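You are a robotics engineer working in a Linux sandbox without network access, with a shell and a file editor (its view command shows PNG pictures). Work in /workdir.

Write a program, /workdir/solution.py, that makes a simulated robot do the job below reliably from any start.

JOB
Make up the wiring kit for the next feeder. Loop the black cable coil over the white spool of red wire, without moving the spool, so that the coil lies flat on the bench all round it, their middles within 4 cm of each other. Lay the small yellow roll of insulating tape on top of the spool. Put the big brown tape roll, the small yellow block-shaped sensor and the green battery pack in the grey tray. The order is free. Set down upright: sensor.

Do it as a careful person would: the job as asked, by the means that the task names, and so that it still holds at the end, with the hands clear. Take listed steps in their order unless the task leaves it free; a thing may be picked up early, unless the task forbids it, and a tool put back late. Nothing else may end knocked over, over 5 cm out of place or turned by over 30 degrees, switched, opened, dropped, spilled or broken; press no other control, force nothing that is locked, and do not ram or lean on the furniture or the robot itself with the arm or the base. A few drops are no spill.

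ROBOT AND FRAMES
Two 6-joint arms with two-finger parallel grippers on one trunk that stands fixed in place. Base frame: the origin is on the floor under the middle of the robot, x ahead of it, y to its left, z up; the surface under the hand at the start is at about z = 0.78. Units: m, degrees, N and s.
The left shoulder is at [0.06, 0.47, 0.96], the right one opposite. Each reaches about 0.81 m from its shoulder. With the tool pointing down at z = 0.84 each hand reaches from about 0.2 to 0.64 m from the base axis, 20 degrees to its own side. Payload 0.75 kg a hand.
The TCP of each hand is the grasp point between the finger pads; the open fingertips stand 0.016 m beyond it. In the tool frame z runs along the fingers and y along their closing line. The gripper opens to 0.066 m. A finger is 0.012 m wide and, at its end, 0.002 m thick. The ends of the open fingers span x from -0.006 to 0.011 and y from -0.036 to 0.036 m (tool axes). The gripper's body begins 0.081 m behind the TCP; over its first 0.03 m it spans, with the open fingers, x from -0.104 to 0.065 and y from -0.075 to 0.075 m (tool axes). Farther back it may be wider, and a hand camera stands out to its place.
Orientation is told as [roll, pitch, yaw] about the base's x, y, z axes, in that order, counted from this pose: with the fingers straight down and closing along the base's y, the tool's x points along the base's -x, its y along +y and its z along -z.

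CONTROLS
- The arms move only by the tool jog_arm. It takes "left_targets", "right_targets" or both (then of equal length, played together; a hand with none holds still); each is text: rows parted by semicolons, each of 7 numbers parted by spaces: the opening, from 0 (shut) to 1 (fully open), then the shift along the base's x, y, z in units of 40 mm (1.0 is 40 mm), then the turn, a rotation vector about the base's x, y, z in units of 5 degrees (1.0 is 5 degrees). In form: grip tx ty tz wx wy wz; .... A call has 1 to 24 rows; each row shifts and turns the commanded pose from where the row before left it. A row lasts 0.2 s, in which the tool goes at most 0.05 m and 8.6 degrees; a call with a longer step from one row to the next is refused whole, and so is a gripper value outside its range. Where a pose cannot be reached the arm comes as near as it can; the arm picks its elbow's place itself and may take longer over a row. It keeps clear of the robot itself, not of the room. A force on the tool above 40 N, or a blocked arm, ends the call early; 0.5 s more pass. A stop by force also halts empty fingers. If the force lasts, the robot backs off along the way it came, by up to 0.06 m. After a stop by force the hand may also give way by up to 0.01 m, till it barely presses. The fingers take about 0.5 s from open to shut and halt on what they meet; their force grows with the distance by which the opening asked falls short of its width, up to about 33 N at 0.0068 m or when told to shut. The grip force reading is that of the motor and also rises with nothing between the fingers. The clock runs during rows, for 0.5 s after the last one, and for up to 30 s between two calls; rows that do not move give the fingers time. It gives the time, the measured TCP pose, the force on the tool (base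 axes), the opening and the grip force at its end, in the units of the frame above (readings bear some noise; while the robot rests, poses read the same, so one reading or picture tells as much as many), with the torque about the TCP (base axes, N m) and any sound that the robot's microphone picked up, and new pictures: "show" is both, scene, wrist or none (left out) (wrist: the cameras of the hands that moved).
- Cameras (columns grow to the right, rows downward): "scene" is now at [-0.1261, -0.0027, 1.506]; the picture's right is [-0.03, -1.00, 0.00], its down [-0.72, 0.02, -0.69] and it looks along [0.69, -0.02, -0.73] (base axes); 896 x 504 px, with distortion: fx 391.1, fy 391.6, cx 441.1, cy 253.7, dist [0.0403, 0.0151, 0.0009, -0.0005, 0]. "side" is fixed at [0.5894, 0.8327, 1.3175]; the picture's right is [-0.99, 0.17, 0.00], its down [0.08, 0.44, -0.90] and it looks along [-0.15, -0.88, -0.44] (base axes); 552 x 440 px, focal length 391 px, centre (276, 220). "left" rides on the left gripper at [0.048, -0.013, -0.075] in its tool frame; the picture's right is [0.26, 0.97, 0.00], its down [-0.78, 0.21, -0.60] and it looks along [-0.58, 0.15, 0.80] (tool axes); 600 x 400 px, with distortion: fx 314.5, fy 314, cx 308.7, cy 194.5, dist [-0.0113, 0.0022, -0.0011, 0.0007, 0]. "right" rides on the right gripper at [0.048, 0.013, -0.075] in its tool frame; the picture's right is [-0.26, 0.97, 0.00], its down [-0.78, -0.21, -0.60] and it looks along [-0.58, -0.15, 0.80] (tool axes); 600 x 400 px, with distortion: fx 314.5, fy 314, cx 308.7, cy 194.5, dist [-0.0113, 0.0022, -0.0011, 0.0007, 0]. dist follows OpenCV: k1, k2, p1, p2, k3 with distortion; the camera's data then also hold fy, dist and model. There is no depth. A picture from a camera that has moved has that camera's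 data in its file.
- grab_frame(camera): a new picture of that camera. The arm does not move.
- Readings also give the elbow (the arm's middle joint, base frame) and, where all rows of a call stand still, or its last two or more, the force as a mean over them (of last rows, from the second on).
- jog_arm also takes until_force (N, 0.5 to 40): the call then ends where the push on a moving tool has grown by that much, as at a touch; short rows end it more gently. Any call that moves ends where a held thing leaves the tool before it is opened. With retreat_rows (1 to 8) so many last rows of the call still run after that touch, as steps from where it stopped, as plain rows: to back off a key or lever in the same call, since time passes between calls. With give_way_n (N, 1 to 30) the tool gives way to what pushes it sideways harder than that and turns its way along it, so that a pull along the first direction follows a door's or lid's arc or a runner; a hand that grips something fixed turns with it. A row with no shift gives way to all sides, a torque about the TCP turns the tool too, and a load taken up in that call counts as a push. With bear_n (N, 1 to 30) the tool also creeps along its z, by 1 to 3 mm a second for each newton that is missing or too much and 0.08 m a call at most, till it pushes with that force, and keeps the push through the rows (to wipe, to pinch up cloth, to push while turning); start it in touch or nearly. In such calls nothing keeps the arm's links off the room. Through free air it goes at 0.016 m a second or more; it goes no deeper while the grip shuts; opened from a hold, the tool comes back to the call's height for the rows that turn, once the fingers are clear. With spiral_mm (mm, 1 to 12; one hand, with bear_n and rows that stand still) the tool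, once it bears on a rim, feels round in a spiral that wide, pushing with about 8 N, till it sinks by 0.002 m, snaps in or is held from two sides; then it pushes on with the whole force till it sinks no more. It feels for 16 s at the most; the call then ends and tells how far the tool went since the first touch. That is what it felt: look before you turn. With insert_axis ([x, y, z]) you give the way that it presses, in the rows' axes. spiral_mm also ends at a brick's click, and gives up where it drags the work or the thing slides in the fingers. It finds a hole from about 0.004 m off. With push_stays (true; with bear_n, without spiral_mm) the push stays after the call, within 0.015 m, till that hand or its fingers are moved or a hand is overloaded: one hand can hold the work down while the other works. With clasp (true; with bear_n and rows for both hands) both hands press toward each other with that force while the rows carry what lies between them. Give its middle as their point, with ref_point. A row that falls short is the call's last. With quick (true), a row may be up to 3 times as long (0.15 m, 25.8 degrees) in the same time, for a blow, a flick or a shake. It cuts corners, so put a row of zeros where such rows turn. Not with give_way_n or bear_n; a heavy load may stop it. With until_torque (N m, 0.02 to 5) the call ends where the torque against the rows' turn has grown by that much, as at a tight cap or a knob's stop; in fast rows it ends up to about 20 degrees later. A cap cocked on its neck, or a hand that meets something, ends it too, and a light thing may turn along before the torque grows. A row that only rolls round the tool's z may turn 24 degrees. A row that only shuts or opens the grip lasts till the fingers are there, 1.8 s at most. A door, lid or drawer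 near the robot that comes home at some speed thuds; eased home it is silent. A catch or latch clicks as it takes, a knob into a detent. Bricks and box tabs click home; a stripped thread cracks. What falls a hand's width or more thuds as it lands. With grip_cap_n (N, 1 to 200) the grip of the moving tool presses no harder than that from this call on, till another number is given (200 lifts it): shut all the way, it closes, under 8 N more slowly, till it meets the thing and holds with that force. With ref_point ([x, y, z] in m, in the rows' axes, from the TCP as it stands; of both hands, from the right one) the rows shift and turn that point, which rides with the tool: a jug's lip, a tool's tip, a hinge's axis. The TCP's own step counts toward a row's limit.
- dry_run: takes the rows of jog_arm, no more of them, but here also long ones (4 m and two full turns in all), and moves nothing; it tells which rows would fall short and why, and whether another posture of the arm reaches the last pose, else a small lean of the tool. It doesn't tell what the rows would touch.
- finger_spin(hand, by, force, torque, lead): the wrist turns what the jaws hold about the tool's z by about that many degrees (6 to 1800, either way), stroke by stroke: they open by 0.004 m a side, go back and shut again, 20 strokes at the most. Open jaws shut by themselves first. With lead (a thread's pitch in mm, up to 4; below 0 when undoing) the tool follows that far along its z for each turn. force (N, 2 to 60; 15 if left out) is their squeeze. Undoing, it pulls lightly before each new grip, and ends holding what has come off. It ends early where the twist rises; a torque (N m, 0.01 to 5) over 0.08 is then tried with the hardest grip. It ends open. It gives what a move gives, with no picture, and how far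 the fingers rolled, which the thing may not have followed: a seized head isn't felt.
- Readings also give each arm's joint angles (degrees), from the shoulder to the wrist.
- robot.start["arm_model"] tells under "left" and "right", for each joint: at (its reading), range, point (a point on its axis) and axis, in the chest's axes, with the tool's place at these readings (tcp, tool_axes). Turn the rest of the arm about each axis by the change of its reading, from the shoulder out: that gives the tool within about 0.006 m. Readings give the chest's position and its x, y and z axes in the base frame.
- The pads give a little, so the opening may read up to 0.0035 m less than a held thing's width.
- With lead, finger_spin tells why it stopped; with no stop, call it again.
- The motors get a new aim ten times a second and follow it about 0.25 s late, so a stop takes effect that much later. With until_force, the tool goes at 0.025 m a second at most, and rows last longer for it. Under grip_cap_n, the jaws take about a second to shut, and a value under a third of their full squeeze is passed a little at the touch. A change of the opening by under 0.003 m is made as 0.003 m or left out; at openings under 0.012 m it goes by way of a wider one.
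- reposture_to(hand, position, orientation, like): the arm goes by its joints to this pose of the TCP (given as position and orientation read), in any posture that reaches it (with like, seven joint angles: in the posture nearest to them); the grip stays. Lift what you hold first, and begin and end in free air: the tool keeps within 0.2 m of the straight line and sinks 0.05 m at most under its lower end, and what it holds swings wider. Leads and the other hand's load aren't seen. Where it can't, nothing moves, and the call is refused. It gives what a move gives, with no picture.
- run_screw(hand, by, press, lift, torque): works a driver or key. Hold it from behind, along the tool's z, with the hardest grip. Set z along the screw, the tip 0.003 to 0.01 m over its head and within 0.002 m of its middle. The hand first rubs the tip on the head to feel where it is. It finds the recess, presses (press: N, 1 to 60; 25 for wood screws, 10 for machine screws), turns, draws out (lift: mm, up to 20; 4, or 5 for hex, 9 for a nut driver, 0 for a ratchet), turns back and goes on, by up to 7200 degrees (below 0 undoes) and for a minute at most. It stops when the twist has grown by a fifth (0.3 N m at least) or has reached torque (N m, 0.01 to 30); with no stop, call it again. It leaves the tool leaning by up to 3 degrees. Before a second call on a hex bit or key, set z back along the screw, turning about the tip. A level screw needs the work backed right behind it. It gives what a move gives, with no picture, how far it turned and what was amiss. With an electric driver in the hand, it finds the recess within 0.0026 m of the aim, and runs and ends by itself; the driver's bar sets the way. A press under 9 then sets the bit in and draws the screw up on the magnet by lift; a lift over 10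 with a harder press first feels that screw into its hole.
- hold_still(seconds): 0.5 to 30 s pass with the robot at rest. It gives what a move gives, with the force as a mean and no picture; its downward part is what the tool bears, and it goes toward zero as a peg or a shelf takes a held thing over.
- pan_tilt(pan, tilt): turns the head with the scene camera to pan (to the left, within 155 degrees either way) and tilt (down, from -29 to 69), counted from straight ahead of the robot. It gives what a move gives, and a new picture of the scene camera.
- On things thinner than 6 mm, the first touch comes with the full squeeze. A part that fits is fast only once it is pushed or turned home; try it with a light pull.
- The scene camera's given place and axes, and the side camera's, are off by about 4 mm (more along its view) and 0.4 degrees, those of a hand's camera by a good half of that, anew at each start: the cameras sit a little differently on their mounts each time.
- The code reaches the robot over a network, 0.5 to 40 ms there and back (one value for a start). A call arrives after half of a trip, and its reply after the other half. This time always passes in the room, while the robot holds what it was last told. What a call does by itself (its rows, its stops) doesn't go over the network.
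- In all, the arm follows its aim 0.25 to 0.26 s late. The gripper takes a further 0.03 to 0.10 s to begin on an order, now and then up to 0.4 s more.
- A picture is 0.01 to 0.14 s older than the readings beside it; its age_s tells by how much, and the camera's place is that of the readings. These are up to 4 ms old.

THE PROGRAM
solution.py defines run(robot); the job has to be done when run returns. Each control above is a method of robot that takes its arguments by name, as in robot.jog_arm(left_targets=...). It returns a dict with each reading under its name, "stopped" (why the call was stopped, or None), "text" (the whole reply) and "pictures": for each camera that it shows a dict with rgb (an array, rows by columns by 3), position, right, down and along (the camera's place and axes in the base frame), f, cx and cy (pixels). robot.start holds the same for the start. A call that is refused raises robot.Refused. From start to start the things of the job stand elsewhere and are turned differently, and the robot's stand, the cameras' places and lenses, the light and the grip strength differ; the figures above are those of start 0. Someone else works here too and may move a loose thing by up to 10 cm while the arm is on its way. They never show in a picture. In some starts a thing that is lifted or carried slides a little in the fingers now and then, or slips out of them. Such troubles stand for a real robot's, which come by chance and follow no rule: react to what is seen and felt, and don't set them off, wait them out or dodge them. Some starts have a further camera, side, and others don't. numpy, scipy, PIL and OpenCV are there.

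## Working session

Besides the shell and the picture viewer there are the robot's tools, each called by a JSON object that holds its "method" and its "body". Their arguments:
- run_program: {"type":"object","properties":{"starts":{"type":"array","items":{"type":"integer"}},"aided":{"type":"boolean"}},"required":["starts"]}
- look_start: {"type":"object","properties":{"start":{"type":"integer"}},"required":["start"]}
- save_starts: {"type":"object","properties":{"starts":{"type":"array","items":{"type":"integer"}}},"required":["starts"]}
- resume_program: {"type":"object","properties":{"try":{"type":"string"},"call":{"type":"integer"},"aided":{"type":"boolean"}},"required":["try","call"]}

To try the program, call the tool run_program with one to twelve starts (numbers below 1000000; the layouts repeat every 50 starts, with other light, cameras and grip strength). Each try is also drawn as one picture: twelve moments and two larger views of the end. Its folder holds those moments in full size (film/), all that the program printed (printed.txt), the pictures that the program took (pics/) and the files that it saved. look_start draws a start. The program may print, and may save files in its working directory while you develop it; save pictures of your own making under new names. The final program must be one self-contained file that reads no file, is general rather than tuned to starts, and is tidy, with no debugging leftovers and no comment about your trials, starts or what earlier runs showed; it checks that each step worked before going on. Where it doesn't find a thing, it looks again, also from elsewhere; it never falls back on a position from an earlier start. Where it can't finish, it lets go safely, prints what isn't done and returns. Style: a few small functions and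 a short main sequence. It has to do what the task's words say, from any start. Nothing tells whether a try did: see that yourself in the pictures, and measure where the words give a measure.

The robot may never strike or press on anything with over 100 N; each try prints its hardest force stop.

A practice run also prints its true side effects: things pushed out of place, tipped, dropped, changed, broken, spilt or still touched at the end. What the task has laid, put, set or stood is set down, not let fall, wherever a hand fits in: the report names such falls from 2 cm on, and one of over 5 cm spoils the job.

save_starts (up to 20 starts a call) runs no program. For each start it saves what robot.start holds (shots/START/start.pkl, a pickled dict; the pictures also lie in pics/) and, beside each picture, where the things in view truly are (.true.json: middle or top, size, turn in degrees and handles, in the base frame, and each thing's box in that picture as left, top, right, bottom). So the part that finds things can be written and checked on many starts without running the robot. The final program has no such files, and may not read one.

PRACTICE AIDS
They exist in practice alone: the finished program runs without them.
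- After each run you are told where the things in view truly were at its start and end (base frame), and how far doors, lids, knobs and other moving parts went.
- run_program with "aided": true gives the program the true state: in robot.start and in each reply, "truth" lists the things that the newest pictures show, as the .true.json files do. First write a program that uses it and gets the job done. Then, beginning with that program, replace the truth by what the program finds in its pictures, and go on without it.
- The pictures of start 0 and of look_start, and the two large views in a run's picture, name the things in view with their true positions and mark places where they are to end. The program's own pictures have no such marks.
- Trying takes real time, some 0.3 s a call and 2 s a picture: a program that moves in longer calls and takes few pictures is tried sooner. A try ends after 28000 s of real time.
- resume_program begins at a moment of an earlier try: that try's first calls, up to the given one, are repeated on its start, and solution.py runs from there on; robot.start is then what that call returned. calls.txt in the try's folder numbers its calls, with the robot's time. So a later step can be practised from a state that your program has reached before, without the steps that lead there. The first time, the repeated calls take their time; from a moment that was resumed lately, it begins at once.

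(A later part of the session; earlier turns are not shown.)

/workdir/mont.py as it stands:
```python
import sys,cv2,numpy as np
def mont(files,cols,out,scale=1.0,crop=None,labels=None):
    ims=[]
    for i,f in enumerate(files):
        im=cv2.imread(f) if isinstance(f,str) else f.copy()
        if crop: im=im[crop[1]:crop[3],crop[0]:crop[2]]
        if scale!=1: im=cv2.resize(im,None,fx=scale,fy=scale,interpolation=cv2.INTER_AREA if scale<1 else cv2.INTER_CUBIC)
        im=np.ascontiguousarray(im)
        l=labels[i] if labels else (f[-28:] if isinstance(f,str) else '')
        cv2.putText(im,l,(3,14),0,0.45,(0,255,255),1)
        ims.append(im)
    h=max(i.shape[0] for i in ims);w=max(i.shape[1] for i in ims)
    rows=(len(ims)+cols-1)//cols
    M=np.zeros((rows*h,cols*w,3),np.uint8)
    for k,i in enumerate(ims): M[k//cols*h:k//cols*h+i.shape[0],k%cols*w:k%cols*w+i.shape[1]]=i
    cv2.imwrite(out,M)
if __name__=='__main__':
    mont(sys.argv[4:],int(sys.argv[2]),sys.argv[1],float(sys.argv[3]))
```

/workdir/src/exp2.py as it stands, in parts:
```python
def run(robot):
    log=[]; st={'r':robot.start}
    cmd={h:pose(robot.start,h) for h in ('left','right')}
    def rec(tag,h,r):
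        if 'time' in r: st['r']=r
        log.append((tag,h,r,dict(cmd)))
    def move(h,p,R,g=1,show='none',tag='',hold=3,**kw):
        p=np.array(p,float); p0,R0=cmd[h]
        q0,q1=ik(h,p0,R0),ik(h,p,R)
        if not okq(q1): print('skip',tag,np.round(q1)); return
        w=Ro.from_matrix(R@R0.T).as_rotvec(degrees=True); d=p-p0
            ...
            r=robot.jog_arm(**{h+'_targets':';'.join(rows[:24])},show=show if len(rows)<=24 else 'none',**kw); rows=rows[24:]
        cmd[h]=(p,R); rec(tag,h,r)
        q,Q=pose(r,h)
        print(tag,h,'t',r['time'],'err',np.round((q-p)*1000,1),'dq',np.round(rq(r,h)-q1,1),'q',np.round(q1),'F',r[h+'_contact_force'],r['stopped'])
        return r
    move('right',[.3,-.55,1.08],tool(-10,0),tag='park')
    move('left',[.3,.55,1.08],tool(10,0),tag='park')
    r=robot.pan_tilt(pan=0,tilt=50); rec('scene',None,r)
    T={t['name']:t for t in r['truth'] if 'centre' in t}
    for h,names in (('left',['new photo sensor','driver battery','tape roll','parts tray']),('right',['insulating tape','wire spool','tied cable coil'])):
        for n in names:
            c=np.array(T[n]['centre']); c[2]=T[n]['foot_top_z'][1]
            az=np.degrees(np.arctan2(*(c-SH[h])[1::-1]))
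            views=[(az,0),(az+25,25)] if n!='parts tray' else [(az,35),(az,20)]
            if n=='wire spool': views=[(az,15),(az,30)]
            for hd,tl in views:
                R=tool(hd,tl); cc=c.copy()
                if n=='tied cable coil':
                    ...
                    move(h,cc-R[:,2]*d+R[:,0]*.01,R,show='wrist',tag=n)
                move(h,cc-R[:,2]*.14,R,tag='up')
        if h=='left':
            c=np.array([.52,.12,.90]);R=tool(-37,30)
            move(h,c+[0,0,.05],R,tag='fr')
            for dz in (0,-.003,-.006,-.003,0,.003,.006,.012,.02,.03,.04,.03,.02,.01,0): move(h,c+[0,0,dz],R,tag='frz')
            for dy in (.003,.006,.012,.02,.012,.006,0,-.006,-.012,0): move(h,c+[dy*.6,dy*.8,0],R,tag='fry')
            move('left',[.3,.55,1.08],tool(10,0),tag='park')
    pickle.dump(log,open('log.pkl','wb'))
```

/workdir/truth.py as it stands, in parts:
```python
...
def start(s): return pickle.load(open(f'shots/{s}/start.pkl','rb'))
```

{"method": "run_program", "body": {"starts": [1,6,17], "aided": true}}

```text
start 1: the program crashed; ended at 62 s after 42 calls; force stops 0; side effects: none; picture: runs/004_start1/film.png
truly, at the start (base frame, m): tied cable coil middle [0.4, -0.396, 0.805], turned 83.0 degrees; assembly bench near end top [0.6, -0.25, 0.78], turned -180.0 degrees; insulating tape middle [0.29, -0.211, 0.789], turned -74.0 degrees; wire spool middle [0.413, -0.185, 0.812], turned -180.0 degrees; tape roll middle [0.374, 0.096, 0.804], turned -17.0 degrees; parts tray top [0.522, 0.098, 0.784], turned 90.0 degrees; new photo sensor middle [0.219, 0.253, 0.797], turned -131.0 degrees; driver battery middle [0.265, 0.33, 0.804], turned -176.0 degrees; parts tray middle [0.522, 0.098, 0.795], turned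 90.0 degrees; rubber stamp middle [0.4, 0.4, 0.819], turned -180.0 degrees; pliers middle [0.649, 0.308, 0.788], turned 180.0 degrees
truly, at the end (base frame, m): tied cable coil middle [0.4, -0.396, 0.805], turned 83.0 degrees; assembly bench near end top [0.6, -0.25, 0.78], turned -180.0 degrees; insulating tape middle [0.29, -0.211, 0.789], turned -74.0 degrees; wire spool middle [0.413, -0.185, 0.812], turned -180.0 degrees; tape roll middle [0.374, 0.096, 0.804], turned -17.0 degrees; parts tray top [0.522, 0.098, 0.784], turned 90.0 degrees; new photo sensor middle [0.219, 0.253, 0.797], turned -131.0 degrees; driver battery middle [0.265, 0.33, 0.804], turned -176.0 degrees; parts tray middle [0.522, 0.098, 0.795], turned 90.0 degrees; test feeder plug middle [0.4, -0.65, 0.828], turned -180.0 degrees; rubber stamp middle [0.4, 0.4, 0.819], turned -180.0 degrees; test feeder outfeed shaft middle [0.454, -0.877, 0.896], turned to 0.0 degrees (shut 0.0, open 360.0); test feeder outfeed shaft middle [0.489, -0.877, 0.913], turned to 0.0 degrees (shut 0.0, open 360.0); test feeder outfeed shaft middle [0.526, -0.877, 0.931], turned to 0.0 degrees (shut 0.0, open 360.0); pliers middle [0.649, 0.308, 0.788], turned 180.0 degrees; test feeder gate middle [0.574, -0.877, 1.171], slid to 0.0037 (shut 0.0, open 0.008)
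truly, parts that move: test feeder outfeed shaft turns from 0 (shut) to 360 (open) degrees: 0 at the start, 0 to 0 on the way, 0 at the end; test feeder outfeed shaft turns from 0 (shut) to 360 (open) degrees: 0 at the start, 0 to 0 on the way, 0 at the end; test feeder outfeed shaft turns from 0 (shut) to 360 (open) degrees: 0 at the start, 0 to 0 on the way, 0 at the end; test feeder gate slides from 0 (shut) to 8 (open) mm: 3.7 at the start, 3.7 to 3.7 on the way, 3.7 at the end; test feeder gate knob turns from 0 (shut) to 180 (open) degrees: 90 at the start, 90 to 90 on the way, 90 at the end
[-34. -20. 128.   0.  72.  -0.] F [-9.4, 4.5, -5.7] None
driver battery left t 32.3 err [-1.  -0.7  9.4] dq [ 0.3 -1.5 -0.7 -0.9  1.6  0.6] q [-34. -14. 136.   0.  58.  -0.] F [-0.3, -1.6, 6.8] None
driver battery left t 33.8 err [-0.2 -0.4  8.4] dq [ 0.5 -1.7 -0.4 -1.   1.5  1.1] q [-34.  -8. 141.   0.  47.   0.] F [0.1, -1.4, 7.5] None
up left t 35.8 err [-2.9  2.1 -2. ] dq [ 0.7  0.4  0.1 -0.9  0.9  0.8] q [-34. -18. 127.   0.  71.   0.] F [2.0, -0.3, -8.3] None
driver battery left t 39.1 err [-0.8  0.2  4.2] dq [-0.2 -0.8 -0.5 -0.2  0.8  0.6] q [-65. -43. 150.  24.  60. -65.] F [7.7, -8.5, 1.6] None
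driver battery left t 41.0 err [-2.  -0.4  8. ] dq [-0.6 -2.4 -0.2 -0.7  1.5  0.9] q [-56. -31. 156.  28.  41. -66.] F [-3.1, 0.4, 8.4] None
driver battery left t 42.7 err [-0.4 -0.2  7.3] dq [-0.1 -2.4  0.1 -1.5  0.9  2.1] q [-51. -19. 158.  39.  27. -75.] F [-1.5, -1.9, 8.3] None
up left t 45.1 err [ 0.2  3.7 -0.2] dq [ 0.7 -0.4  0.1 -0.2  0.3  1.1] q [-62. -41. 149.  23.  59. -62.] F [4.1, -2.1, -9.8] None
tape roll left t 48.8 err [-1.9  1.7 -0.1] dq [ 0.3 -0.3  0.6 -0.7 -0.   0.5] q [-50.  25.  73.  -0.  83.  -0.] F [-12.5, 13.1, -3.9] None
tape roll left t 50.5 err [-0.5  1.5  3.2] dq [ 0.4 -0.5  0.2 -0.7  0.1  0.9] q [-50.  28.  80.  -0.  72.  -0.] F [1.2, -3.2, 6.1] None
tape roll left t 52.0 err [0.6 0.1 3.9] dq [ 0.4 -0.3 -0.2 -0.8  0.4  0.9] q [-50.  31.  84.  -0.  66.  -0.] F [1.3, -3.9, 5.2] None
up left t 54.0 err [  0.3   1.9 -17.3] dq [ 0.5  2.1 -0.  -0.7  0.4  0.8] q [-50.  27.  69.   0.  84.  -0.] F [-1.8, 1.3, -7.7] None
tape roll left t 56.7 err [ 1.   2.2 -8.1] dq [ 0.6  1.  -0.  -1.2 -0.   1.6] q [-60.   4. 110.  20.  47. -47.] F [8.8, -13.7, -1.4] None
tape roll left t 58.2 err [-0.8  2.2  5.9] dq [ 0.4 -1.2  0.6 -1.4 -0.2  1.9] q [-58.  13. 110.  22.  38. -48.] F [0.7, -3.0, 8.0] None
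tape roll left t 59.8 err [-3.9  4.1  1.4] dq [ 0.2 -1.   1.2 -1.3 -0.4  1.8] q [-57.  20. 109.  24.  32. -50.] F [-7.2, 9.2, 3.0] None
up left t 61.7 err [ -1.4   6.7 -14.6] dq [ 0.6  0.8  1.4 -0.9 -0.9  1.1] q [-60.   5. 108.  19.  48. -45.] F [1.4, -0.1, -9.4] None
Traceback (most recent call last):
  File "solution.py", line 58, in run
    c=np.array(T[n]['centre']); c[2]=T[n]['foot_top_z'][1]
               ~^^^
KeyError: 'parts tray'

start 6: the program crashed; ended at 61 s after 42 calls; force stops 0; side effects: none; picture: runs/004_start6/film.png
truly, at the start (base frame, m): tied cable coil middle [0.45, -0.32, 0.805], turned -180.0 degrees; assembly bench near end top [0.65, -0.15, 0.78], turned -180.0 degrees; insulating tape middle [0.32, -0.03, 0.789], turned 77.0 degrees; wire spool middle [0.448, -0.098, 0.812], turned -180.0 degrees; tape roll middle [0.386, 0.176, 0.804], turned -134.0 degrees; parts tray top [0.621, 0.164, 0.784], turned 37.0 degrees; new photo sensor middle [0.274, 0.315, 0.797], turned -172.0 degrees; driver battery middle [0.547, 0.448, 0.804], turned 31.0 degrees; parts tray middle [0.621, 0.164, 0.795], turned 37.0 degrees; rubber stamp middle [0.45, 0.5, 0.819], turned -180.0 degrees; pliers middle [0.699, 0.408, 0.788], turned 180.0 degrees
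truly, at the end (base frame, m): tied cable coil middle [0.45, -0.32, 0.805], turned -180.0 degrees; assembly bench near end top [0.65, -0.15, 0.78], turned -180.0 degrees; insulating tape middle [0.32, -0.03, 0.789], turned 77.0 degrees; wire spool middle [0.448, -0.098, 0.812], turned -180.0 degrees; tape roll middle [0.386, 0.176, 0.804], turned -134.0 degrees; parts tray top [0.621, 0.164, 0.784], turned 37.0 degrees; new photo sensor middle [0.274, 0.315, 0.797], turned -172.0 degrees; driver battery middle [0.547, 0.448, 0.804], turned 31.0 degrees; test feeder plug middle [0.45, -0.55, 0.828], turned -180.0 degrees; parts tray middle [0.621, 0.164, 0.795], turned 37.0 degrees; rubber stamp middle [0.45, 0.5, 0.819], turned -180.0 degrees; test feeder outfeed shaft middle [0.504, -0.777, 0.896], turned to 0.0 degrees (shut 0.0, open 360.0); test feeder outfeed shaft middle [0.539, -0.777, 0.913], turned to 0.0 degrees (shut 0.0, open 360.0); test feeder outfeed shaft middle [0.576, -0.777, 0.931], turned to 0.0 degrees (shut 0.0, open 360.0); test feeder gate knob middle [0.601, -0.808, 1.138], turned to 90.0 degrees (shut 0.0, open 180.0); test feeder gate middle [0.624, -0.777, 1.171], slid to 0.0037 (shut 0.0, open 0.008)
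truly, parts that move: test feeder outfeed shaft turns from 0 (shut) to 360 (open) degrees: 0 at the start, 0 to 0 on the way, 0 at the end; test feeder outfeed shaft turns from 0 (shut) to 360 (open) degrees: 0 at the start, 0 to 0 on the way, 0 at the end; test feeder outfeed shaft turns from 0 (shut) to 360 (open) degrees: 0 at the start, 0 to 0 on the way, 0 at the end; test feeder gate knob turns from 0 (shut) to 180 (open) degrees: 90 at the start, 90 to 90 on the way, 90 at the end; test feeder gate slides from 0 (shut) to 8 (open) mm: 3.7 at the start, 3.7 to 3.7 on the way, 3.7 at the end; test feeder outfeed shaft turns from 0 (shut) to 360 (open) degrees: 0 at the start, 0 to 0 on the way, 0 at the end; test feeder outfeed shaft turns from 0 (shut) to 360 (open) degrees: 0 at the start, 0 to 0 on the way, 0 at the end
0.8 -0.3  0.4] q [-3. 25. 73.  0. 82.  0.] F [-19.7, 0.0, -4.5] None
driver battery left t 32.6 err [-2.2 -1.4  4.4] dq [ 0.1 -1.   0.7 -0.8 -0.3  0.4] q [-3. 27. 80. -0. 72. -0.] F [2.9, -1.4, 6.1] None
driver battery left t 34.1 err [-2.7 -0.5  3.8] dq [ 0.2 -1.   0.9 -0.8 -0.3  0.6] q [-3. 31. 84.  0. 65. -0.] F [4.7, -0.6, 4.5] None
up left t 36.1 err [ -0.6  -0.6 -18. ] dq [ 0.2  2.1  0.1 -0.8  0.   0.4] q [-3. 27. 69.  0. 84.  0.] F [-0.2, 0.3, -8.0] None
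driver battery left t 38.8 err [-2.5  0.  -9.9] dq [ 0.1  1.   0.4 -0.3 -0.2  0.3] q [-13.   4. 110.  20.  47. -47.] F [16.3, -2.6, 0.1] None
driver battery left t 40.4 err [-2.  -2.5  4.8] dq [-0.3 -1.1  0.6 -0.3 -0.4  0.1] q [-11.  13. 110.  22.  38. -48.] F [1.8, -1.7, 7.2] None
driver battery left t 41.9 err [-5.8 -0.8  1.6] dq [-0.1 -0.9  1.2 -0.3 -0.3  0.4] q [ -9.  20. 109.  24.  32. -50.] F [-13.2, 1.7, 3.3] None
up left t 43.9 err [ -4.2   0.9 -14.8] dq [ 0.   1.3  1.  -0.  -0.5 -0.1] q [-12.   5. 108.  19.  48. -45.] F [1.7, 0.9, -9.5] None
tape roll left t 47.8 err [-0.8  2.1  1. ] dq [ 0.3 -0.6  0.7 -0.4 -0.5  0.2] q [-42.  15.  88.   0.  77.   0.] F [-11.1, 12.1, -4.2] None
tape roll left t 49.5 err [0.  0.9 4.6] dq [ 0.2 -0.8  0.3 -0.4 -0.2  0.4] q [-42.  19.  94.   0.  67.   0.] F [0.7, -1.5, 5.8] None
tape roll left t 51.1 err [ 0.1 -0.6  5.7] dq [ 0.1 -0.8  0.1 -0.4  0.1  0.4] q [-42.  22.  98.  -0.  60.   0.] F [2.3, -0.8, 5.1] None
up left t 53.0 err [ -0.4   0.  -17. ] dq [ 0.1  1.9  0.3 -0.4 -0.5  0.3] q [-42.  17.  85.   0.  78.  -0.] F [0.2, 0.4, -8.5] None
tape roll left t 56.0 err [ 1.   1.1 -6.7] dq [ 0.3  1.2 -0.1 -0.2  0.1  0.6] q [-54.  -4. 120.  21.  45. -49.] F [10.2, -11.8, 0.1] None
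tape roll left t 57.7 err [-0.5 -2.1  6.8] dq [-0.3 -0.8 -0.2 -0.2  0.4  0.2] q [-51.   5. 121.  24.  35. -52.] F [-0.3, -1.8, 7.5] None
tape roll left t 59.3 err [-2.6  1.5  3.1] dq [-0.1 -0.9  0.6 -0.  -0.   0.2] q [-50.  12. 120.  28.  29. -55.] F [-5.2, 6.1, 5.1] None
up left t 61.2 err [  0.3   1.4 -10.7] dq [ 0.2  1.5  0.1 -0.  -0.1  0.1] q [-53.  -3. 118.  20.  46. -48.] F [2.1, -0.7, -10.7] None
Traceback (most recent call last):
  File "solution.py", line 58, in run
    c=np.array(T[n]['centre']); c[2]=T[n]['foot_top_z'][1]
               ~^^^
KeyError: 'parts tray'

start 17: the program crashed; ended at 58 s after 41 calls; force stops 0; side effects: none; picture: runs/004_start17/film.png
truly, at the start (base frame, m): tied cable coil middle [0.486, -0.386, 0.805], turned -89.0 degrees; assembly bench near end top [0.65, -0.2, 0.78], turned -180.0 degrees; insulating tape middle [0.361, -0.059, 0.789], turned -88.0 degrees; wire spool middle [0.472, -0.105, 0.812], turned -180.0 degrees; tape roll middle [0.339, 0.215, 0.804], turned -13.0 degrees; parts tray top [0.546, 0.102, 0.784], turned 56.0 degrees; new photo sensor middle [0.362, 0.322, 0.797], turned 90.0 degrees; driver battery middle [0.448, 0.277, 0.804], turned 90.0 degrees; parts tray middle [0.546, 0.102, 0.795], turned 56.0 degrees; rubber stamp middle [0.45, 0.45, 0.819], turned -180.0 degrees
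truly, at the end (base frame, m): tied cable coil middle [0.486, -0.386, 0.805], turned -89.0 degrees; assembly bench near end top [0.65, -0.2, 0.78], turned -180.0 degrees; insulating tape middle [0.361, -0.059, 0.789], turned -88.0 degrees; wire spool middle [0.472, -0.105, 0.812], turned -180.0 degrees; tape roll middle [0.313, 0.17, 0.804], turned -15.0 degrees; parts tray top [0.546, 0.102, 0.784], turned 56.0 degrees; new photo sensor middle [0.362, 0.322, 0.797], turned 90.0 degrees; driver battery middle [0.448, 0.277, 0.804], turned 90.0 degrees; test feeder plug middle [0.45, -0.6, 0.828], turned -180.0 degrees; rubber stamp middle [0.45, 0.45, 0.819], turned -180.0 degrees; parts tray middle [0.546, 0.102, 0.795], turned 56.0 degrees; test feeder outfeed shaft middle [0.504, -0.827, 0.896], turned to 0.0 degrees (shut 0.0, open 360.0); test feeder outfeed shaft middle [0.539, -0.827, 0.913], turned to 0.0 degrees (shut 0.0, open 360.0); test feeder outfeed shaft middle [0.576, -0.827, 0.931], turned to 0.0 degrees (shut 0.0, open 360.0); test feeder gate knob middle [0.601, -0.858, 1.138], turned to 90.0 degrees (shut 0.0, open 180.0); test feeder gate middle [0.624, -0.827, 1.171], slid to 0.0037 (shut 0.0, open 0.008)
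truly, parts that move: test feeder outfeed shaft turns from 0 (shut) to 360 (open) degrees: 0 at the start, 0 to 0 on the way, 0 at the end; test feeder gate knob turns from 0 (shut) to 180 (open) degrees: 90 at the start, 90 to 90 on the way, 90 at the end; test feeder gate slides from 0 (shut) to 8 (open) mm: 3.7 at the start, 3.7 to 3.7 on the way, 3.7 at the end; test feeder outfeed shaft turns from 0 (shut) to 360 (open) degrees: 0 at the start, 0 to 0 on the way, 0 at the end; test feeder outfeed shaft turns from 0 (shut) to 360 (open) degrees: 0 at the start, 0 to 0 on the way, 0 at the end; test feeder outfeed shaft turns from 0 (shut) to 360 (open) degrees: 0 at the start, 0 to 0 on the way, 0 at the end
.  14.  89.  -0.  77.   0.] F [-16.2, 7.4, -5.9] None
driver battery left t 30.1 err [-1.9  1.9  5.5] dq [ 0.4 -0.9  0.2 -0.8  0.5  0.6] q [-26.  18.  96.   0.  66.   0.] F [3.5, -2.0, 6.4] None
driver battery left t 31.6 err [-1.2  1.7  5.2] dq [ 0.5 -0.9  0.3 -0.9  0.3  0.8] q [-26.  22.  99.   0.  59.   0.] F [3.6, -2.6, 5.7] None
up left t 33.5 err [ -4.6   2.7 -15. ] dq [ 0.4  1.4  0.9 -0.9  0.2  0.7] q [-26.  16.  86.  -0.  78.   0.] F [-2.8, 0.8, -9.6] None
driver battery left t 36.4 err [-1.   1.5 -3.2] dq [ 0.5  0.3 -0.1 -1.2  0.3  1.4] q [-39.  -5. 121.  21.  45. -50.] F [13.6, -8.0, 0.9] None
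driver battery left t 37.9 err [-1.4 -0.7  6.2] dq [-0.1 -1.1  0.2 -0.7  0.   0.9] q [-36.   4. 122.  25.  35. -53.] F [1.8, -2.8, 8.1] None
driver battery left t 39.5 err [-5.6  1.3  2.7] dq [-0.1 -1.2  1.1 -0.6 -0.3  0.8] q [-34.  12. 121.  29.  28. -56.] F [-6.1, 2.6, 4.5] None
up left t 41.4 err [ -4.1   3.1 -11.2] dq [ 0.2  0.7  1.1 -0.3 -0.6  0.4] q [-38.  -4. 119.  20.  46. -48.] F [0.5, 1.6, -10.4] None
tape roll left t 44.5 err [-1.7  3.2  1.3] dq [ 0.5 -0.4  0.4 -0.7  0.3  0.6] q [-42.   4. 103.  -0.  73.   0.] F [-10.4, 11.4, -5.1] None
tape roll left t 46.2 err [-0.   1.3  6.7] dq [ 0.5 -0.8 -0.2 -0.8  0.7  0.8] q [-42.   8. 110.   0.  62.   0.] F [2.7, -1.9, 6.9] None
tape roll left t 47.7 err [0.7 0.4 6.6] dq [ 0.5 -0.9 -0.2 -0.9  0.7  0.9] q [-42.  13. 113.  -0.  54.   0.] F [4.1, -2.0, 6.9] None
up left t 49.6 err [ -3.3   3.6 -12. ] dq [ 0.5  1.2  0.9 -0.9 -0.   1. ] q [-42.   6. 101.  -0.  74.   0.] F [-1.5, 1.4, -9.8] None
tape roll left t 52.5 err [-0.3  1.3 -1.5] dq [ 0.4  0.2 -0.1 -0.8  0.3  1. ] q [-57. -15. 132.  22.  46. -53.] F [8.5, -12.3, 2.1] None
tape roll left t 54.3 err [-0.8 -0.4  6.1] dq [ 0.1 -1.2 -0.1 -0.9  0.2  1.2] q [-54.  -5. 134.  27.  34. -57.] F [-0.4, -1.9, 8.1] None
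tape roll left t 55.8 err [-2.   0.1  4.5] dq [-0.1 -1.2  0.5 -0.6 -0.3  0.6] q [-52.   4. 133.  33.  26. -62.] F [-0.9, -1.9, 6.8] None
up left t 57.7 err [-3.2  5.7 -7.8] dq [ 0.3  0.1  1.2 -0.5 -0.3  0.6] q [-56. -14. 130.  21.  46. -51.] F [1.4, 0.3, -10.1] None
Traceback (most recent call last):
  File "solution.py", line 58, in run
    c=np.array(T[n]['centre']); c[2]=T[n]['foot_top_z'][1]
               ~^^^
KeyError: 'parts tray'
```

```bash
cd /workdir; python3 - <<'E'
s=open('src/exp2.py').read()
s=s.replace("def run(robot):\n","def run(robot):\n    import sys; sys.stdout=open('out.txt','w')\n")
s=s.replace("    T={t['name']:t for t in r['truth'] if 'centre' in t}\n","    T={t['name']:t for t in robot.start['truth']+r['truth'] if 'centre' in t}\n    for t in r['truth']:\n        if t['name']=='parts tray' and 'top' in t: T[t['name']]=dict(centre=t['top'],foot_top_z=[.78,.81])\n")
s=s.replace("    pickle.dump","    sys.stdout.flush()\n    pickle.dump")
open('src/exp2.py','w').write(s)
E
cat src/kin0.py src/exp2.py > solution.py; rm -rf runs/004*
```

```text
(no output)
```

{"method": "run_program", "body": {"starts": [1,6,22], "aided": true}}

```text
start 1: the program ran to its end; ended at 161 s after 117 calls; force stops 0; side effects: none; picture: runs/005_start1/film.png
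truly, at the start (base frame, m): tied cable coil middle [0.4, -0.396, 0.805], turned 83.0 degrees; assembly bench near end top [0.6, -0.25, 0.78], turned -180.0 degrees; insulating tape middle [0.29, -0.211, 0.789], turned -74.0 degrees; wire spool middle [0.413, -0.185, 0.812], turned -180.0 degrees; tape roll middle [0.374, 0.096, 0.804], turned -17.0 degrees; parts tray top [0.522, 0.098, 0.784], turned 90.0 degrees; new photo sensor middle [0.219, 0.253, 0.797], turned -131.0 degrees; driver battery middle [0.265, 0.33, 0.804], turned -176.0 degrees; parts tray middle [0.522, 0.098, 0.795], turned 90.0 degrees; rubber stamp middle [0.4, 0.4, 0.819], turned -180.0 degrees; pliers middle [0.649, 0.308, 0.788], turned 180.0 degrees
truly, at the end (base frame, m): tied cable coil middle [0.4, -0.396, 0.805], turned 83.0 degrees; assembly bench near end top [0.6, -0.25, 0.78], turned -180.0 degrees; insulating tape middle [0.29, -0.211, 0.789], turned -74.0 degrees; wire spool middle [0.413, -0.185, 0.812], turned -180.0 degrees; tape roll middle [0.374, 0.096, 0.804], turned -17.0 degrees; parts tray top [0.522, 0.098, 0.784], turned 90.0 degrees; new photo sensor middle [0.219, 0.253, 0.797], turned -131.0 degrees; driver battery middle [0.265, 0.33, 0.804], turned -176.0 degrees; test feeder plug middle [0.4, -0.65, 0.828], turned -180.0 degrees; ink pad middle [0.36, 0.57, 0.788], turned -180.0 degrees; rubber stamp middle [0.4, 0.4, 0.819], turned -180.0 degrees; test record pad middle [0.62, 0.59, 0.783], turned -180.0 degrees
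truly, parts that move: test feeder outfeed shaft turns from 0 (shut) to 360 (open) degrees: 0 at the start, 0 to 0 on the way, 0 at the end; test feeder outfeed shaft turns from 0 (shut) to 360 (open) degrees: 0 at the start, 0 to 0 on the way, 0 at the end; test feeder outfeed shaft turns from 0 (shut) to 360 (open) degrees: 0 at the start, 0 to 0 on the way, 0 at the end; test feeder gate slides from 0 (shut) to 8 (open) mm: 3.7 at the start, 3.7 to 3.7 on the way, 3.7 at the end; test feeder gate knob turns from 0 (shut) to 180 (open) degrees: 90 at the start, 90 to 90 on the way, 90 at the end

start 6: the program ran to its end; ended at 175 s after 120 calls; force stops 0; side effects: none; picture: runs/005_start6/film.png
truly, at the start (base frame, m): tied cable coil middle [0.45, -0.32, 0.805], turned -180.0 degrees; assembly bench near end top [0.65, -0.15, 0.78], turned -180.0 degrees; insulating tape middle [0.32, -0.03, 0.789], turned 77.0 degrees; wire spool middle [0.448, -0.098, 0.812], turned -180.0 degrees; tape roll middle [0.386, 0.176, 0.804], turned -134.0 degrees; parts tray top [0.621, 0.164, 0.784], turned 37.0 degrees; new photo sensor middle [0.274, 0.315, 0.797], turned -172.0 degrees; driver battery middle [0.547, 0.448, 0.804], turned 31.0 degrees; parts tray middle [0.621, 0.164, 0.795], turned 37.0 degrees; rubber stamp middle [0.45, 0.5, 0.819], turned -180.0 degrees; pliers middle [0.699, 0.408, 0.788], turned 180.0 degrees
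truly, at the end (base frame, m): tied cable coil middle [0.45, -0.32, 0.805], turned -180.0 degrees; assembly bench near end top [0.65, -0.15, 0.78], turned -180.0 degrees; insulating tape middle [0.302, -0.113, 0.789], turned 68.0 degrees; wire spool middle [0.448, -0.098, 0.812], turned -180.0 degrees; tape roll middle [0.386, 0.176, 0.804], turned -134.0 degrees; parts tray top [0.621, 0.164, 0.784], turned 37.0 degrees; new photo sensor middle [0.274, 0.315, 0.797], turned -172.0 degrees; driver battery middle [0.547, 0.448, 0.804], turned 31.0 degrees; test feeder plug middle [0.45, -0.55, 0.828], turned -180.0 degrees; rubber stamp middle [0.45, 0.5, 0.819], turned -180.0 degrees; ink pad middle [0.41, 0.67, 0.788], turned -180.0 degrees; test feeder cord middle [0.694, -0.527, 0.79]
truly, parts that move: test feeder outfeed shaft turns from 0 (shut) to 360 (open) degrees: 0 at the start, 0 to 0 on the way, 0 at the end; test feeder outfeed shaft turns from 0 (shut) to 360 (open) degrees: 0 at the start, 0 to 0 on the way, 0 at the end; test feeder outfeed shaft turns from 0 (shut) to 360 (open) degrees: 0 at the start, 0 to 0 on the way, 0 at the end; test feeder gate knob turns from 0 (shut) to 180 (open) degrees: 90 at the start, 90 to 90 on the way, 90 at the end; test feeder gate slides from 0 (shut) to 8 (open) mm: 3.7 at the start, 3.7 to 3.7 on the way, 3.7 at the end; test feeder outfeed shaft turns from 0 (shut) to 360 (open) degrees: 0 at the start, 0 to 0 on the way, 0 at the end; test feeder outfeed shaft turns from 0 (shut) to 360 (open) degrees: 0 at the start, 0 to 0 on the way, 0 at the end

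start 22: the program ran to its end; ended at 160 s after 116 calls; force stops 0; side effects: none; picture: runs/005_start22/film.png
truly, at the start (base frame, m): tied cable coil middle [0.508, -0.381, 0.805], turned -1.0 degrees; assembly bench near end top [0.6, -0.2, 0.78], turned -180.0 degrees; insulating tape middle [0.306, -0.094, 0.789], turned -103.0 degrees; wire spool middle [0.484, -0.144, 0.812], turned -180.0 degrees; tape roll middle [0.356, 0.149, 0.804], turned 9.0 degrees; parts tray top [0.578, 0.018, 0.784], turned -163.0 degrees; new photo sensor middle [0.215, 0.219, 0.797], turned -20.0 degrees; driver battery middle [0.298, 0.416, 0.804], turned 117.0 degrees; rubber stamp middle [0.4, 0.45, 0.819], turned -180.0 degrees; parts tray middle [0.578, 0.018, 0.795], turned -163.0 degrees
truly, at the end (base frame, m): tied cable coil middle [0.508, -0.381, 0.805], turned -1.0 degrees; assembly bench near end top [0.6, -0.2, 0.78], turned -180.0 degrees; insulating tape middle [0.306, -0.094, 0.789], turned -103.0 degrees; wire spool middle [0.484, -0.144, 0.812], turned -180.0 degrees; tape roll middle [0.356, 0.149, 0.804], turned 9.0 degrees; parts tray top [0.576, 0.021, 0.784], turned -162.0 degrees; new photo sensor middle [0.215, 0.219, 0.797], turned -20.0 degrees; driver battery middle [0.298, 0.416, 0.804], turned 117.0 degrees; test feeder plug middle [0.4, -0.6, 0.828], turned -180.0 degrees; rubber stamp middle [0.4, 0.45, 0.819], turned -180.0 degrees; ink pad middle [0.36, 0.62, 0.788], turned -180.0 degrees; test feeder cord middle [0.644, -0.577, 0.79]; test feeder outfeed shaft middle [0.454, -0.827, 0.896], turned to 0.0 degrees (shut 0.0, open 360.0); test feeder outfeed shaft middle [0.489, -0.827, 0.913], turned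 to 0.0 degrees (shut 0.0, open 360.0); test record pad middle [0.62, 0.5, 0.783], turned -180.0 degrees
truly, parts that move: test feeder gate slides from 0 (shut) to 8 (open) mm: 3.7 at the start, 3.7 to 3.7 on the way, 3.7 at the end; test feeder gate knob turns from 0 (shut) to 180 (open) degrees: 90 at the start, 90 to 90 on the way, 90 at the end; test feeder outfeed shaft turns from 0 (shut) to 360 (open) degrees: 0 at the start, 0 to 0 on the way, 0 at the end; test feeder outfeed shaft turns from 0 (shut) to 360 (open) degrees: 0 at the start, 0 to 0 on the way, 0 at the end; test feeder outfeed shaft turns from 0 (shut) to 360 (open) degrees: 0 at the start, 0 to 0 on the way, 0 at the end; test feeder outfeed shaft turns from 0 (shut) to 360 (open) degrees: 0 at the start, 0 to 0 on the way, 0 at the end; test feeder outfeed shaft turns from 0 (shut) to 360 (open) degrees: 0 at the start, 0 to 0 on the way, 0 at the end; test feeder outfeed shaft turns from 0 (shut) to 360 (open) degrees: 0 at the start, 0 to 0 on the way, 0 at the end
```

```bash
cd /workdir; grep -h "^fr" runs/005_start6/out.txt | cut -c1-150 | sed 's/q \[[^]]*\] F/F/2; s/ left t//'; grep -h "skip\|DRY" runs/005*/out.txt | cut -c1-170; grep -h "tray" runs/005_start22/out.txt | cut -c1-170
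python3 - <<'E'
import pickle,cv2
from mont import mont
log=pickle.load(open('runs/005_start6/log.pkl','rb'))
ims=[];lab=[]
for i,(tag,h,r,c) in enumerate(log):
    for k,p in r['pictures'].items():
        if k!='scene': ims.append(p['rgb'][:,:,::-1]); lab.append(f'{i} {tag}')
mont(ims,6,'v/a.png',.5,labels=lab)
E
```

```text
fr 78.5 err [ -1.2   1.4 -24.5] dq [ 0.2  2.3  0.4 -0.8 -0.4  0.7] q [-37.  27.  78.   0.  45.  -0.] F [18.5, -12.2, -2.4] None
frz 80.0 err [-0.9  0.7  1.4] dq [ 0.2 -0.4  0.5 -1.1 -0.5  0.9] q [-37.  30.  83.   0.  37.  -0.] F [2.0, -1.9, 5.3] None
frz 81.3 err [-0.7  0.5  1.7] dq [ 0.2 -0.3  0.3 -1.1 -0.2  0.9] q [-37.  30.  83.   0.  37.  -0.] F [1.2, -1.2, 6.3] None
frz 82.7 err [-0.7  0.7  2.4] dq [ 0.2 -0.5  0.3 -1.1 -0.2  1. ] q [-37.  30.  83.   0.  36.  -0.] F [1.1, -1.2, 6.7] None
frz 84.0 err [-0.9  0.8 -1. ] dq [ 0.2 -0.1  0.6 -1.1 -0.6  1. ] q [-37.  30.  83.   0.  37.  -0.] F [-1.3, 1.3, 1.5] None
frz 85.3 err [-1.7  1.5 -4.6] dq [ 0.2  0.1  0.7 -1.1 -0.8  1. ] q [-37.  30.  83.   0.  37.  -0.] F [-6.9, 4.4, -0.3] None
frz 86.6 err [-2.7  1.9 -8.1] dq [ 0.2  0.3  1.  -1.1 -0.8  1.1] q [-37.  30.  83.   0.  38.  -0.] F [-9.2, 7.0, -1.2] None
frz 88.0 err [ -3.1   2.5 -11.1] dq [ 0.2  0.6  1.1 -1.1 -0.8  1.1] q [-37.  30.  82.   0.  38.  -0.] F [-9.2, 7.1, -2.8] None
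frz 89.3 err [ -3.5   2.7 -15.4] dq [ 0.2  1.   1.1 -1.1 -0.8  1. ] q [-37.  29.  82.   0.  39.  -0.] F [-6.6, 5.2, -4.5] None
frz 90.6 err [ -3.5   2.6 -20.1] dq [ 0.2  1.6  1.  -1.  -0.7  1.1] q [-37.  29.  81.   0.  40.  -0.] F [-3.9, 2.8, -6.3] None
frz 92.0 err [ -4.    3.2 -27.4] dq [ 0.2  2.1  1.1 -1.  -0.7  1.1] q [-37.  28.  80.   0.  42.  -0.] F [0.3, 0.1, -9.7] None
frz 93.3 err [ -2.8   2.5 -28.1] dq [ 0.2  2.4  0.9 -1.  -0.7  0.9] q [-37.  27.  79.   0.  43.  -0.] F [0.8, -0.5, -10.1] None
frz 94.6 err [ -0.6   0.5 -16.6] dq [ 0.2  1.7 -0.1 -1.  -0.   1. ] q [-37.  28.  80.   0.  42.  -0.] F [12.3, -8.7, 0.5] None
frz 96.0 err [ -1.5   1.  -11.9] dq [ 0.2  1.1  0.3 -1.  -0.2  1. ] q [-37.  29.  81.   0.  40.  -0.] F [11.9, -6.8, 1.7] None
frz 97.3 err [ 0.2 -0.3 -2.3] dq [ 0.2  0.4 -0.1 -1.1 -0.1  1. ] q [-37.  29.  82.   0.  39.  -0.] F [4.4, -3.7, 4.7] None
frz 98.6 err [ 0.2 -0.4  2.4] dq [ 0.2 -0.2  0.  -1.1 -0.2  1. ] q [-37.  30.  83.   0.  37.  -0.] F [3.2, -1.7, 6.0] None
fry 99.9 err [-1.  -1.2  1.2] dq [ 0.1 -0.1  0.  -1.1 -0.2  0.9] q [-37.  30.  83.  -0.  37.   0.] F [-3.8, 0.7, 5.3] None
fry 101.3 err [-1.  -1.6  0.5] dq [ 0.   0.   0.  -1.1 -0.3  0.9] q [-37.  30.  83.  -0.  37.   1.] F [0.6, -1.7, 5.5] None
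fry 102.6 err [-0.8 -1.1 -0.1] dq [ 0.1  0.   0.2 -1.1 -0.3  1. ] q [-36.  30.  83.  -1.  37.   2.] F [-0.9, 0.2, 3.7] None
fry 103.9 err [-0.7 -0.6 -0.6] dq [ 0.1 -0.   0.2 -1.2 -0.3  1.1] q [-35.  30.  83.  -2.  37.   3.] F [0.2, -0.7, 4.3] None
fry 105.2 err [ 0.4  1.2 -1.1] dq [ 0.4  0.   0.2 -1.3 -0.3  1.3] q [-36.  30.  83.  -1.  37.   2.] F [3.7, -2.1, 4.2] None
fry 106.6 err [-0.1  0.7 -1.4] dq [ 0.3  0.1  0.2 -1.4 -0.3  1.3] q [-37.  30.  83.  -0.  37.   1.] F [2.0, 0.3, 4.8] None
fry 107.9 err [ 0.2  1.3 -1.6] dq [ 0.3  0.1  0.2 -1.3 -0.4  1.3] q [-37.  30.  83.   0.  37.  -0.] F [-3.8, 3.1, 2.8] None
fry 109.2 err [-0.3  0.9 -1.8] dq [ 0.2  0.1  0.3 -1.3 -0.4  1.2] q [-38.  30.  83.   1.  37.  -2.] F [-3.2, 3.5, 2.3] None
fry 110.5 err [-0.2  1.1 -2.1] dq [ 0.4  0.1  0.3 -1.3 -0.4  1.2] q [-39.  30.  83.   1.  37.  -3.] F [-2.6, 3.7, 2.4] None
fry 111.9 err [-1.5 -0.6 -2.4] dq [ 0.1  0.1  0.2 -1.1 -0.4  1. ] q [-37.  30.  83.   0.  37.  -0.] F [-4.1, 1.5, 3.3] None
DRY tied cable coil right hand would fall short: row 19, 20, 21, 22, 23, 24 (row 19: joint 6 at its end (1 is at the shoulder); short by 0.001 m and 4.0 degrees; another 
DRY tied cable coil right hand would fall short: row 19, 20, 21, 22, 23, 24 (row 19: joint 6 at its end (1 is at the shoulder); short by 0.002 m and 4.0 degrees; another 
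DRY tied cable coil right hand would fall short: row 19, 20, 21, 22, 24 (row 19: joint 6 at its end (1 is at the shoulder); short by 0.003 m and 4.0 degrees; another post
DRY up right hand would fall short: row 18, 19, 20, 21, 22, 23, 24 (row 18: joint 6 at its end (1 is at the shoulder); short by 0.002 m and 5.0 degrees; another posture o
skip parts tray [-41.  65.  25.   0.  69.   0.]
DRY tied cable coil right hand would fall short: row 18, 19, 20, 21, 22, 23, 24 (row 18: joint 6 at its end (1 is at the shoulder); short by 0.001 m and 5.0 degrees; anot
DRY tied cable coil right hand would fall short: row 18, 19, 20, 21, 22, 23, 24 (row 18: joint 6 at its end (1 is at the shoulder); short by 0.002 m and 5.0 degrees; anot
DRY tied cable coil right hand would fall short: row 18, 19, 20, 21, 22, 23, 24 (row 18: joint 6 at its end (1 is at the shoulder); short by 0.003 m and 5.0 degrees; anot
DRY up right hand would fall short: row 18, 19, 20, 21, 22, 23, 24 (row 18: joint 6 at its end (1 is at the shoulder); short by 0.002 m and 5.0 degrees; another posture o
parts tray left t 64.0 err [-7.3  5.5  3.9] dq [ 0.2 -1.7  2.  -1.3  0.2  1.4] q [-41.  30.  80.   0.  34.  -0.] F [-14.0, 10.1, -0.6] None
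parts tray left t 65.7 err [-7.5  6.4  3.3] dq [ 0.3 -1.8  2.5 -1.5  0.2  1.6] q [-41.  41.  72.   0.  33.  -0.] F [-13.4, 11.0, 2.9] None
parts tray left t 67.3 err [-6.9  6.8  2.6] dq [ 0.3 -1.9  2.8 -1.5 -0.   1.6] q [-41.  49.  63.   0.  33.  -0.] F [-14.5, 11.2, 2.7] None
parts tray left t 71.7 err [-4.3  6.3  2.9] dq [ 0.4 -2.1  3.4 -0.8 -0.9  0.5] q [-41.  48.  41.  -0.  71.   0.] F [-20.5, 18.3, -4.4] None
parts tray left t 73.3 err [-5.5  7.6  2.5] dq [ 0.4 -2.8  4.9 -0.8 -1.4  0.5] q [-41.  56.  35.   0.  68.   0.] F [-19.8, 18.5, -0.7] None
skip parts tray [-41.  65.  25.   0.  69.   0.]
```

View /workdir/v/a.png

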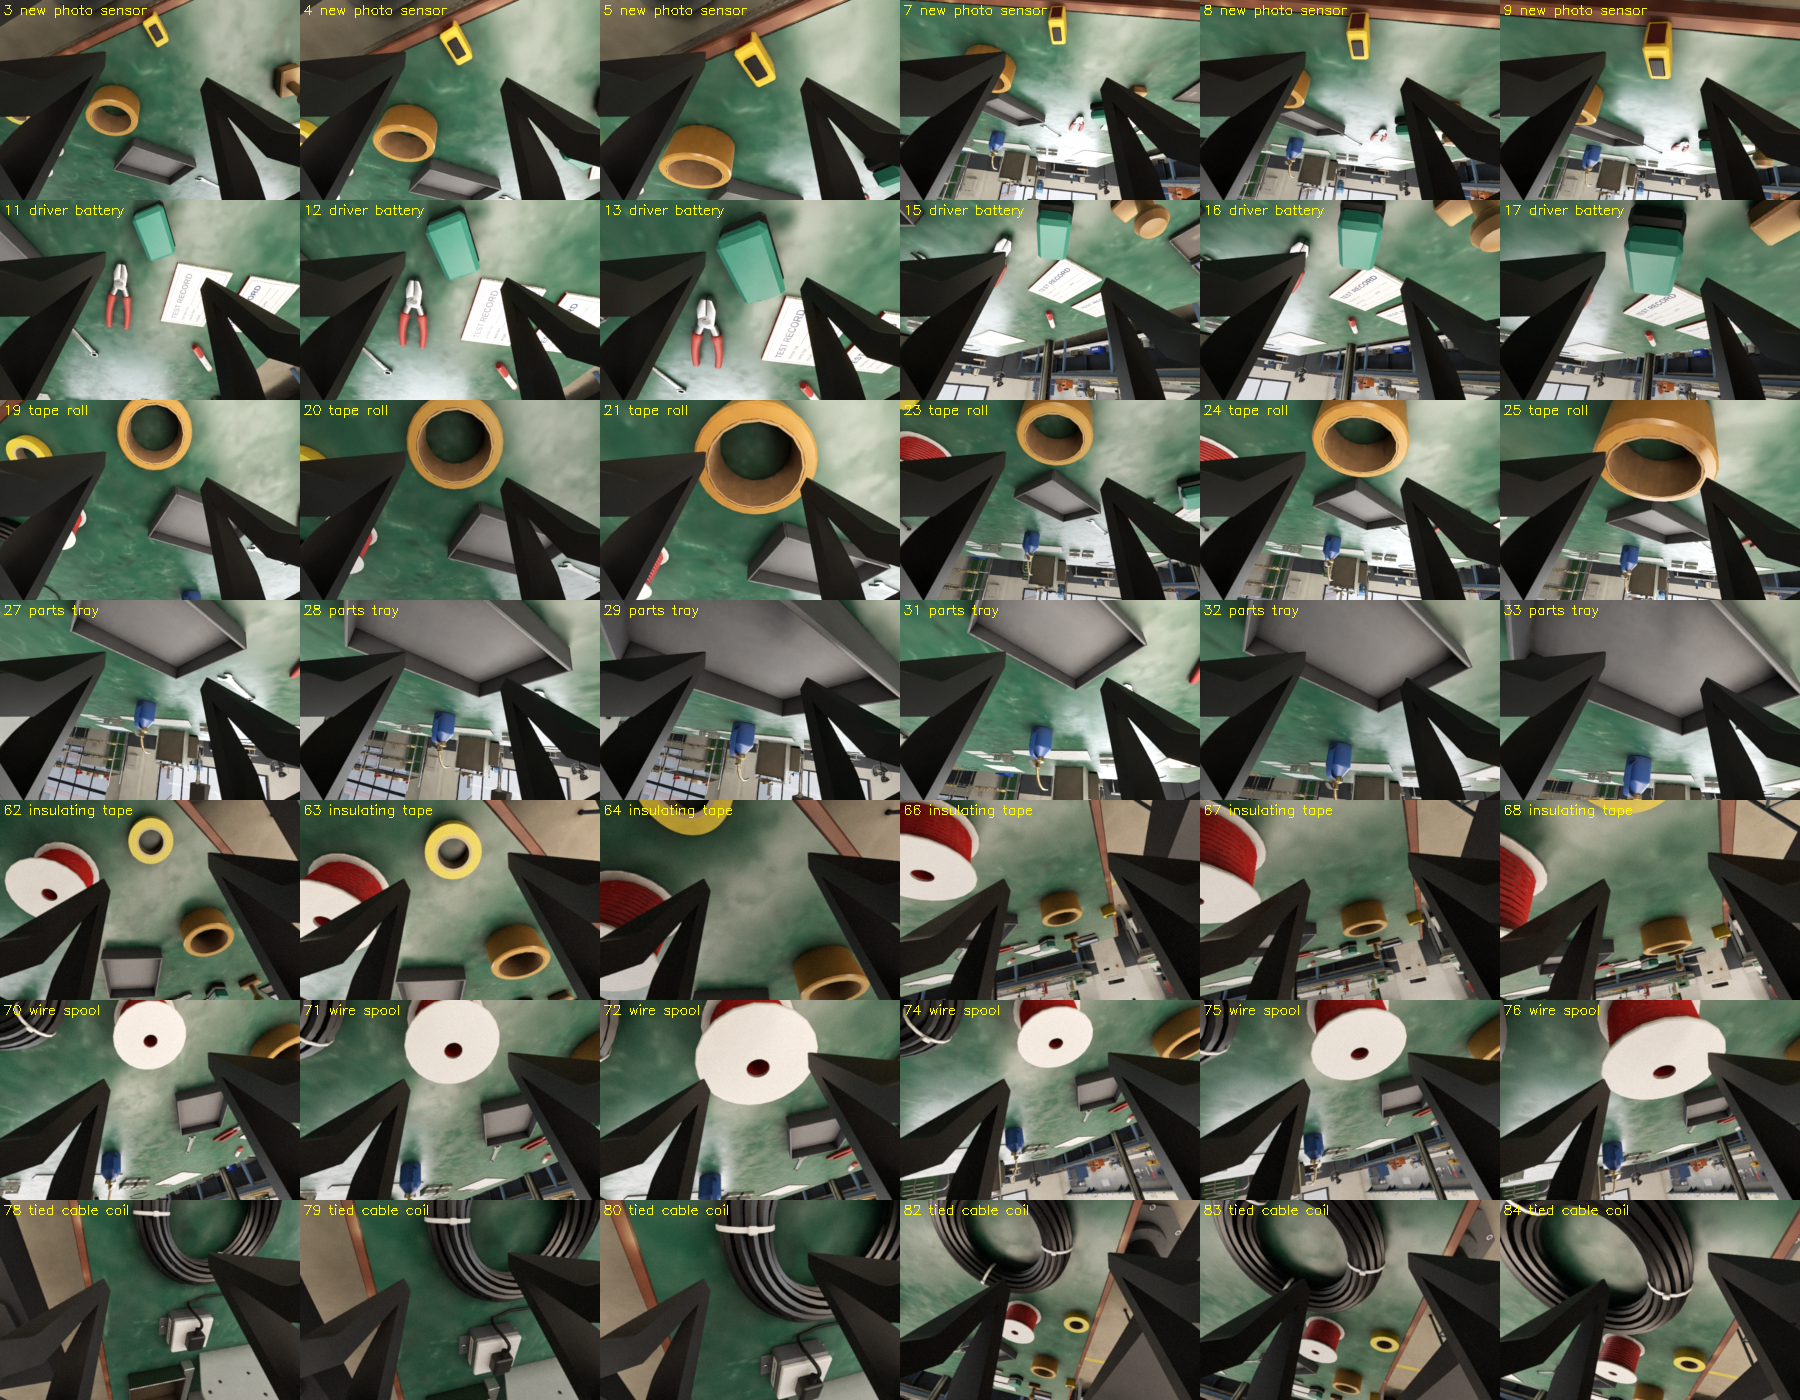

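```bash
cd /workdir; python3 - <<'E'
import pickle,cv2,numpy as np
from mont import mont
log=pickle.load(open('runs/005_start6/log.pkl','rb'))
ims=[]
for i,(x,y,s) in [(5,(310,125,150)),(9,(315,100,150)),(13,(305,120,200)),(17,(305,100,200)),(21,(310,120,280)),(63,(305,105,150)),(76,(330,110,300)),(80,(350,150,300))]:
    p=[v for v in log[i][2]['pictures'].values()][0]['rgb'][:,:,::-1]
    p=cv2.copyMakeBorder(p,200,200,200,200,0)
    ims.append(cv2.resize(p[y+200-s//2:y+200+s//2,x+200-s//2:x+200+s//2],(400,400),interpolation=cv2.INTER_CUBIC))
mont(ims,4,'v/a.png')
E
```

```text
(no output)
```

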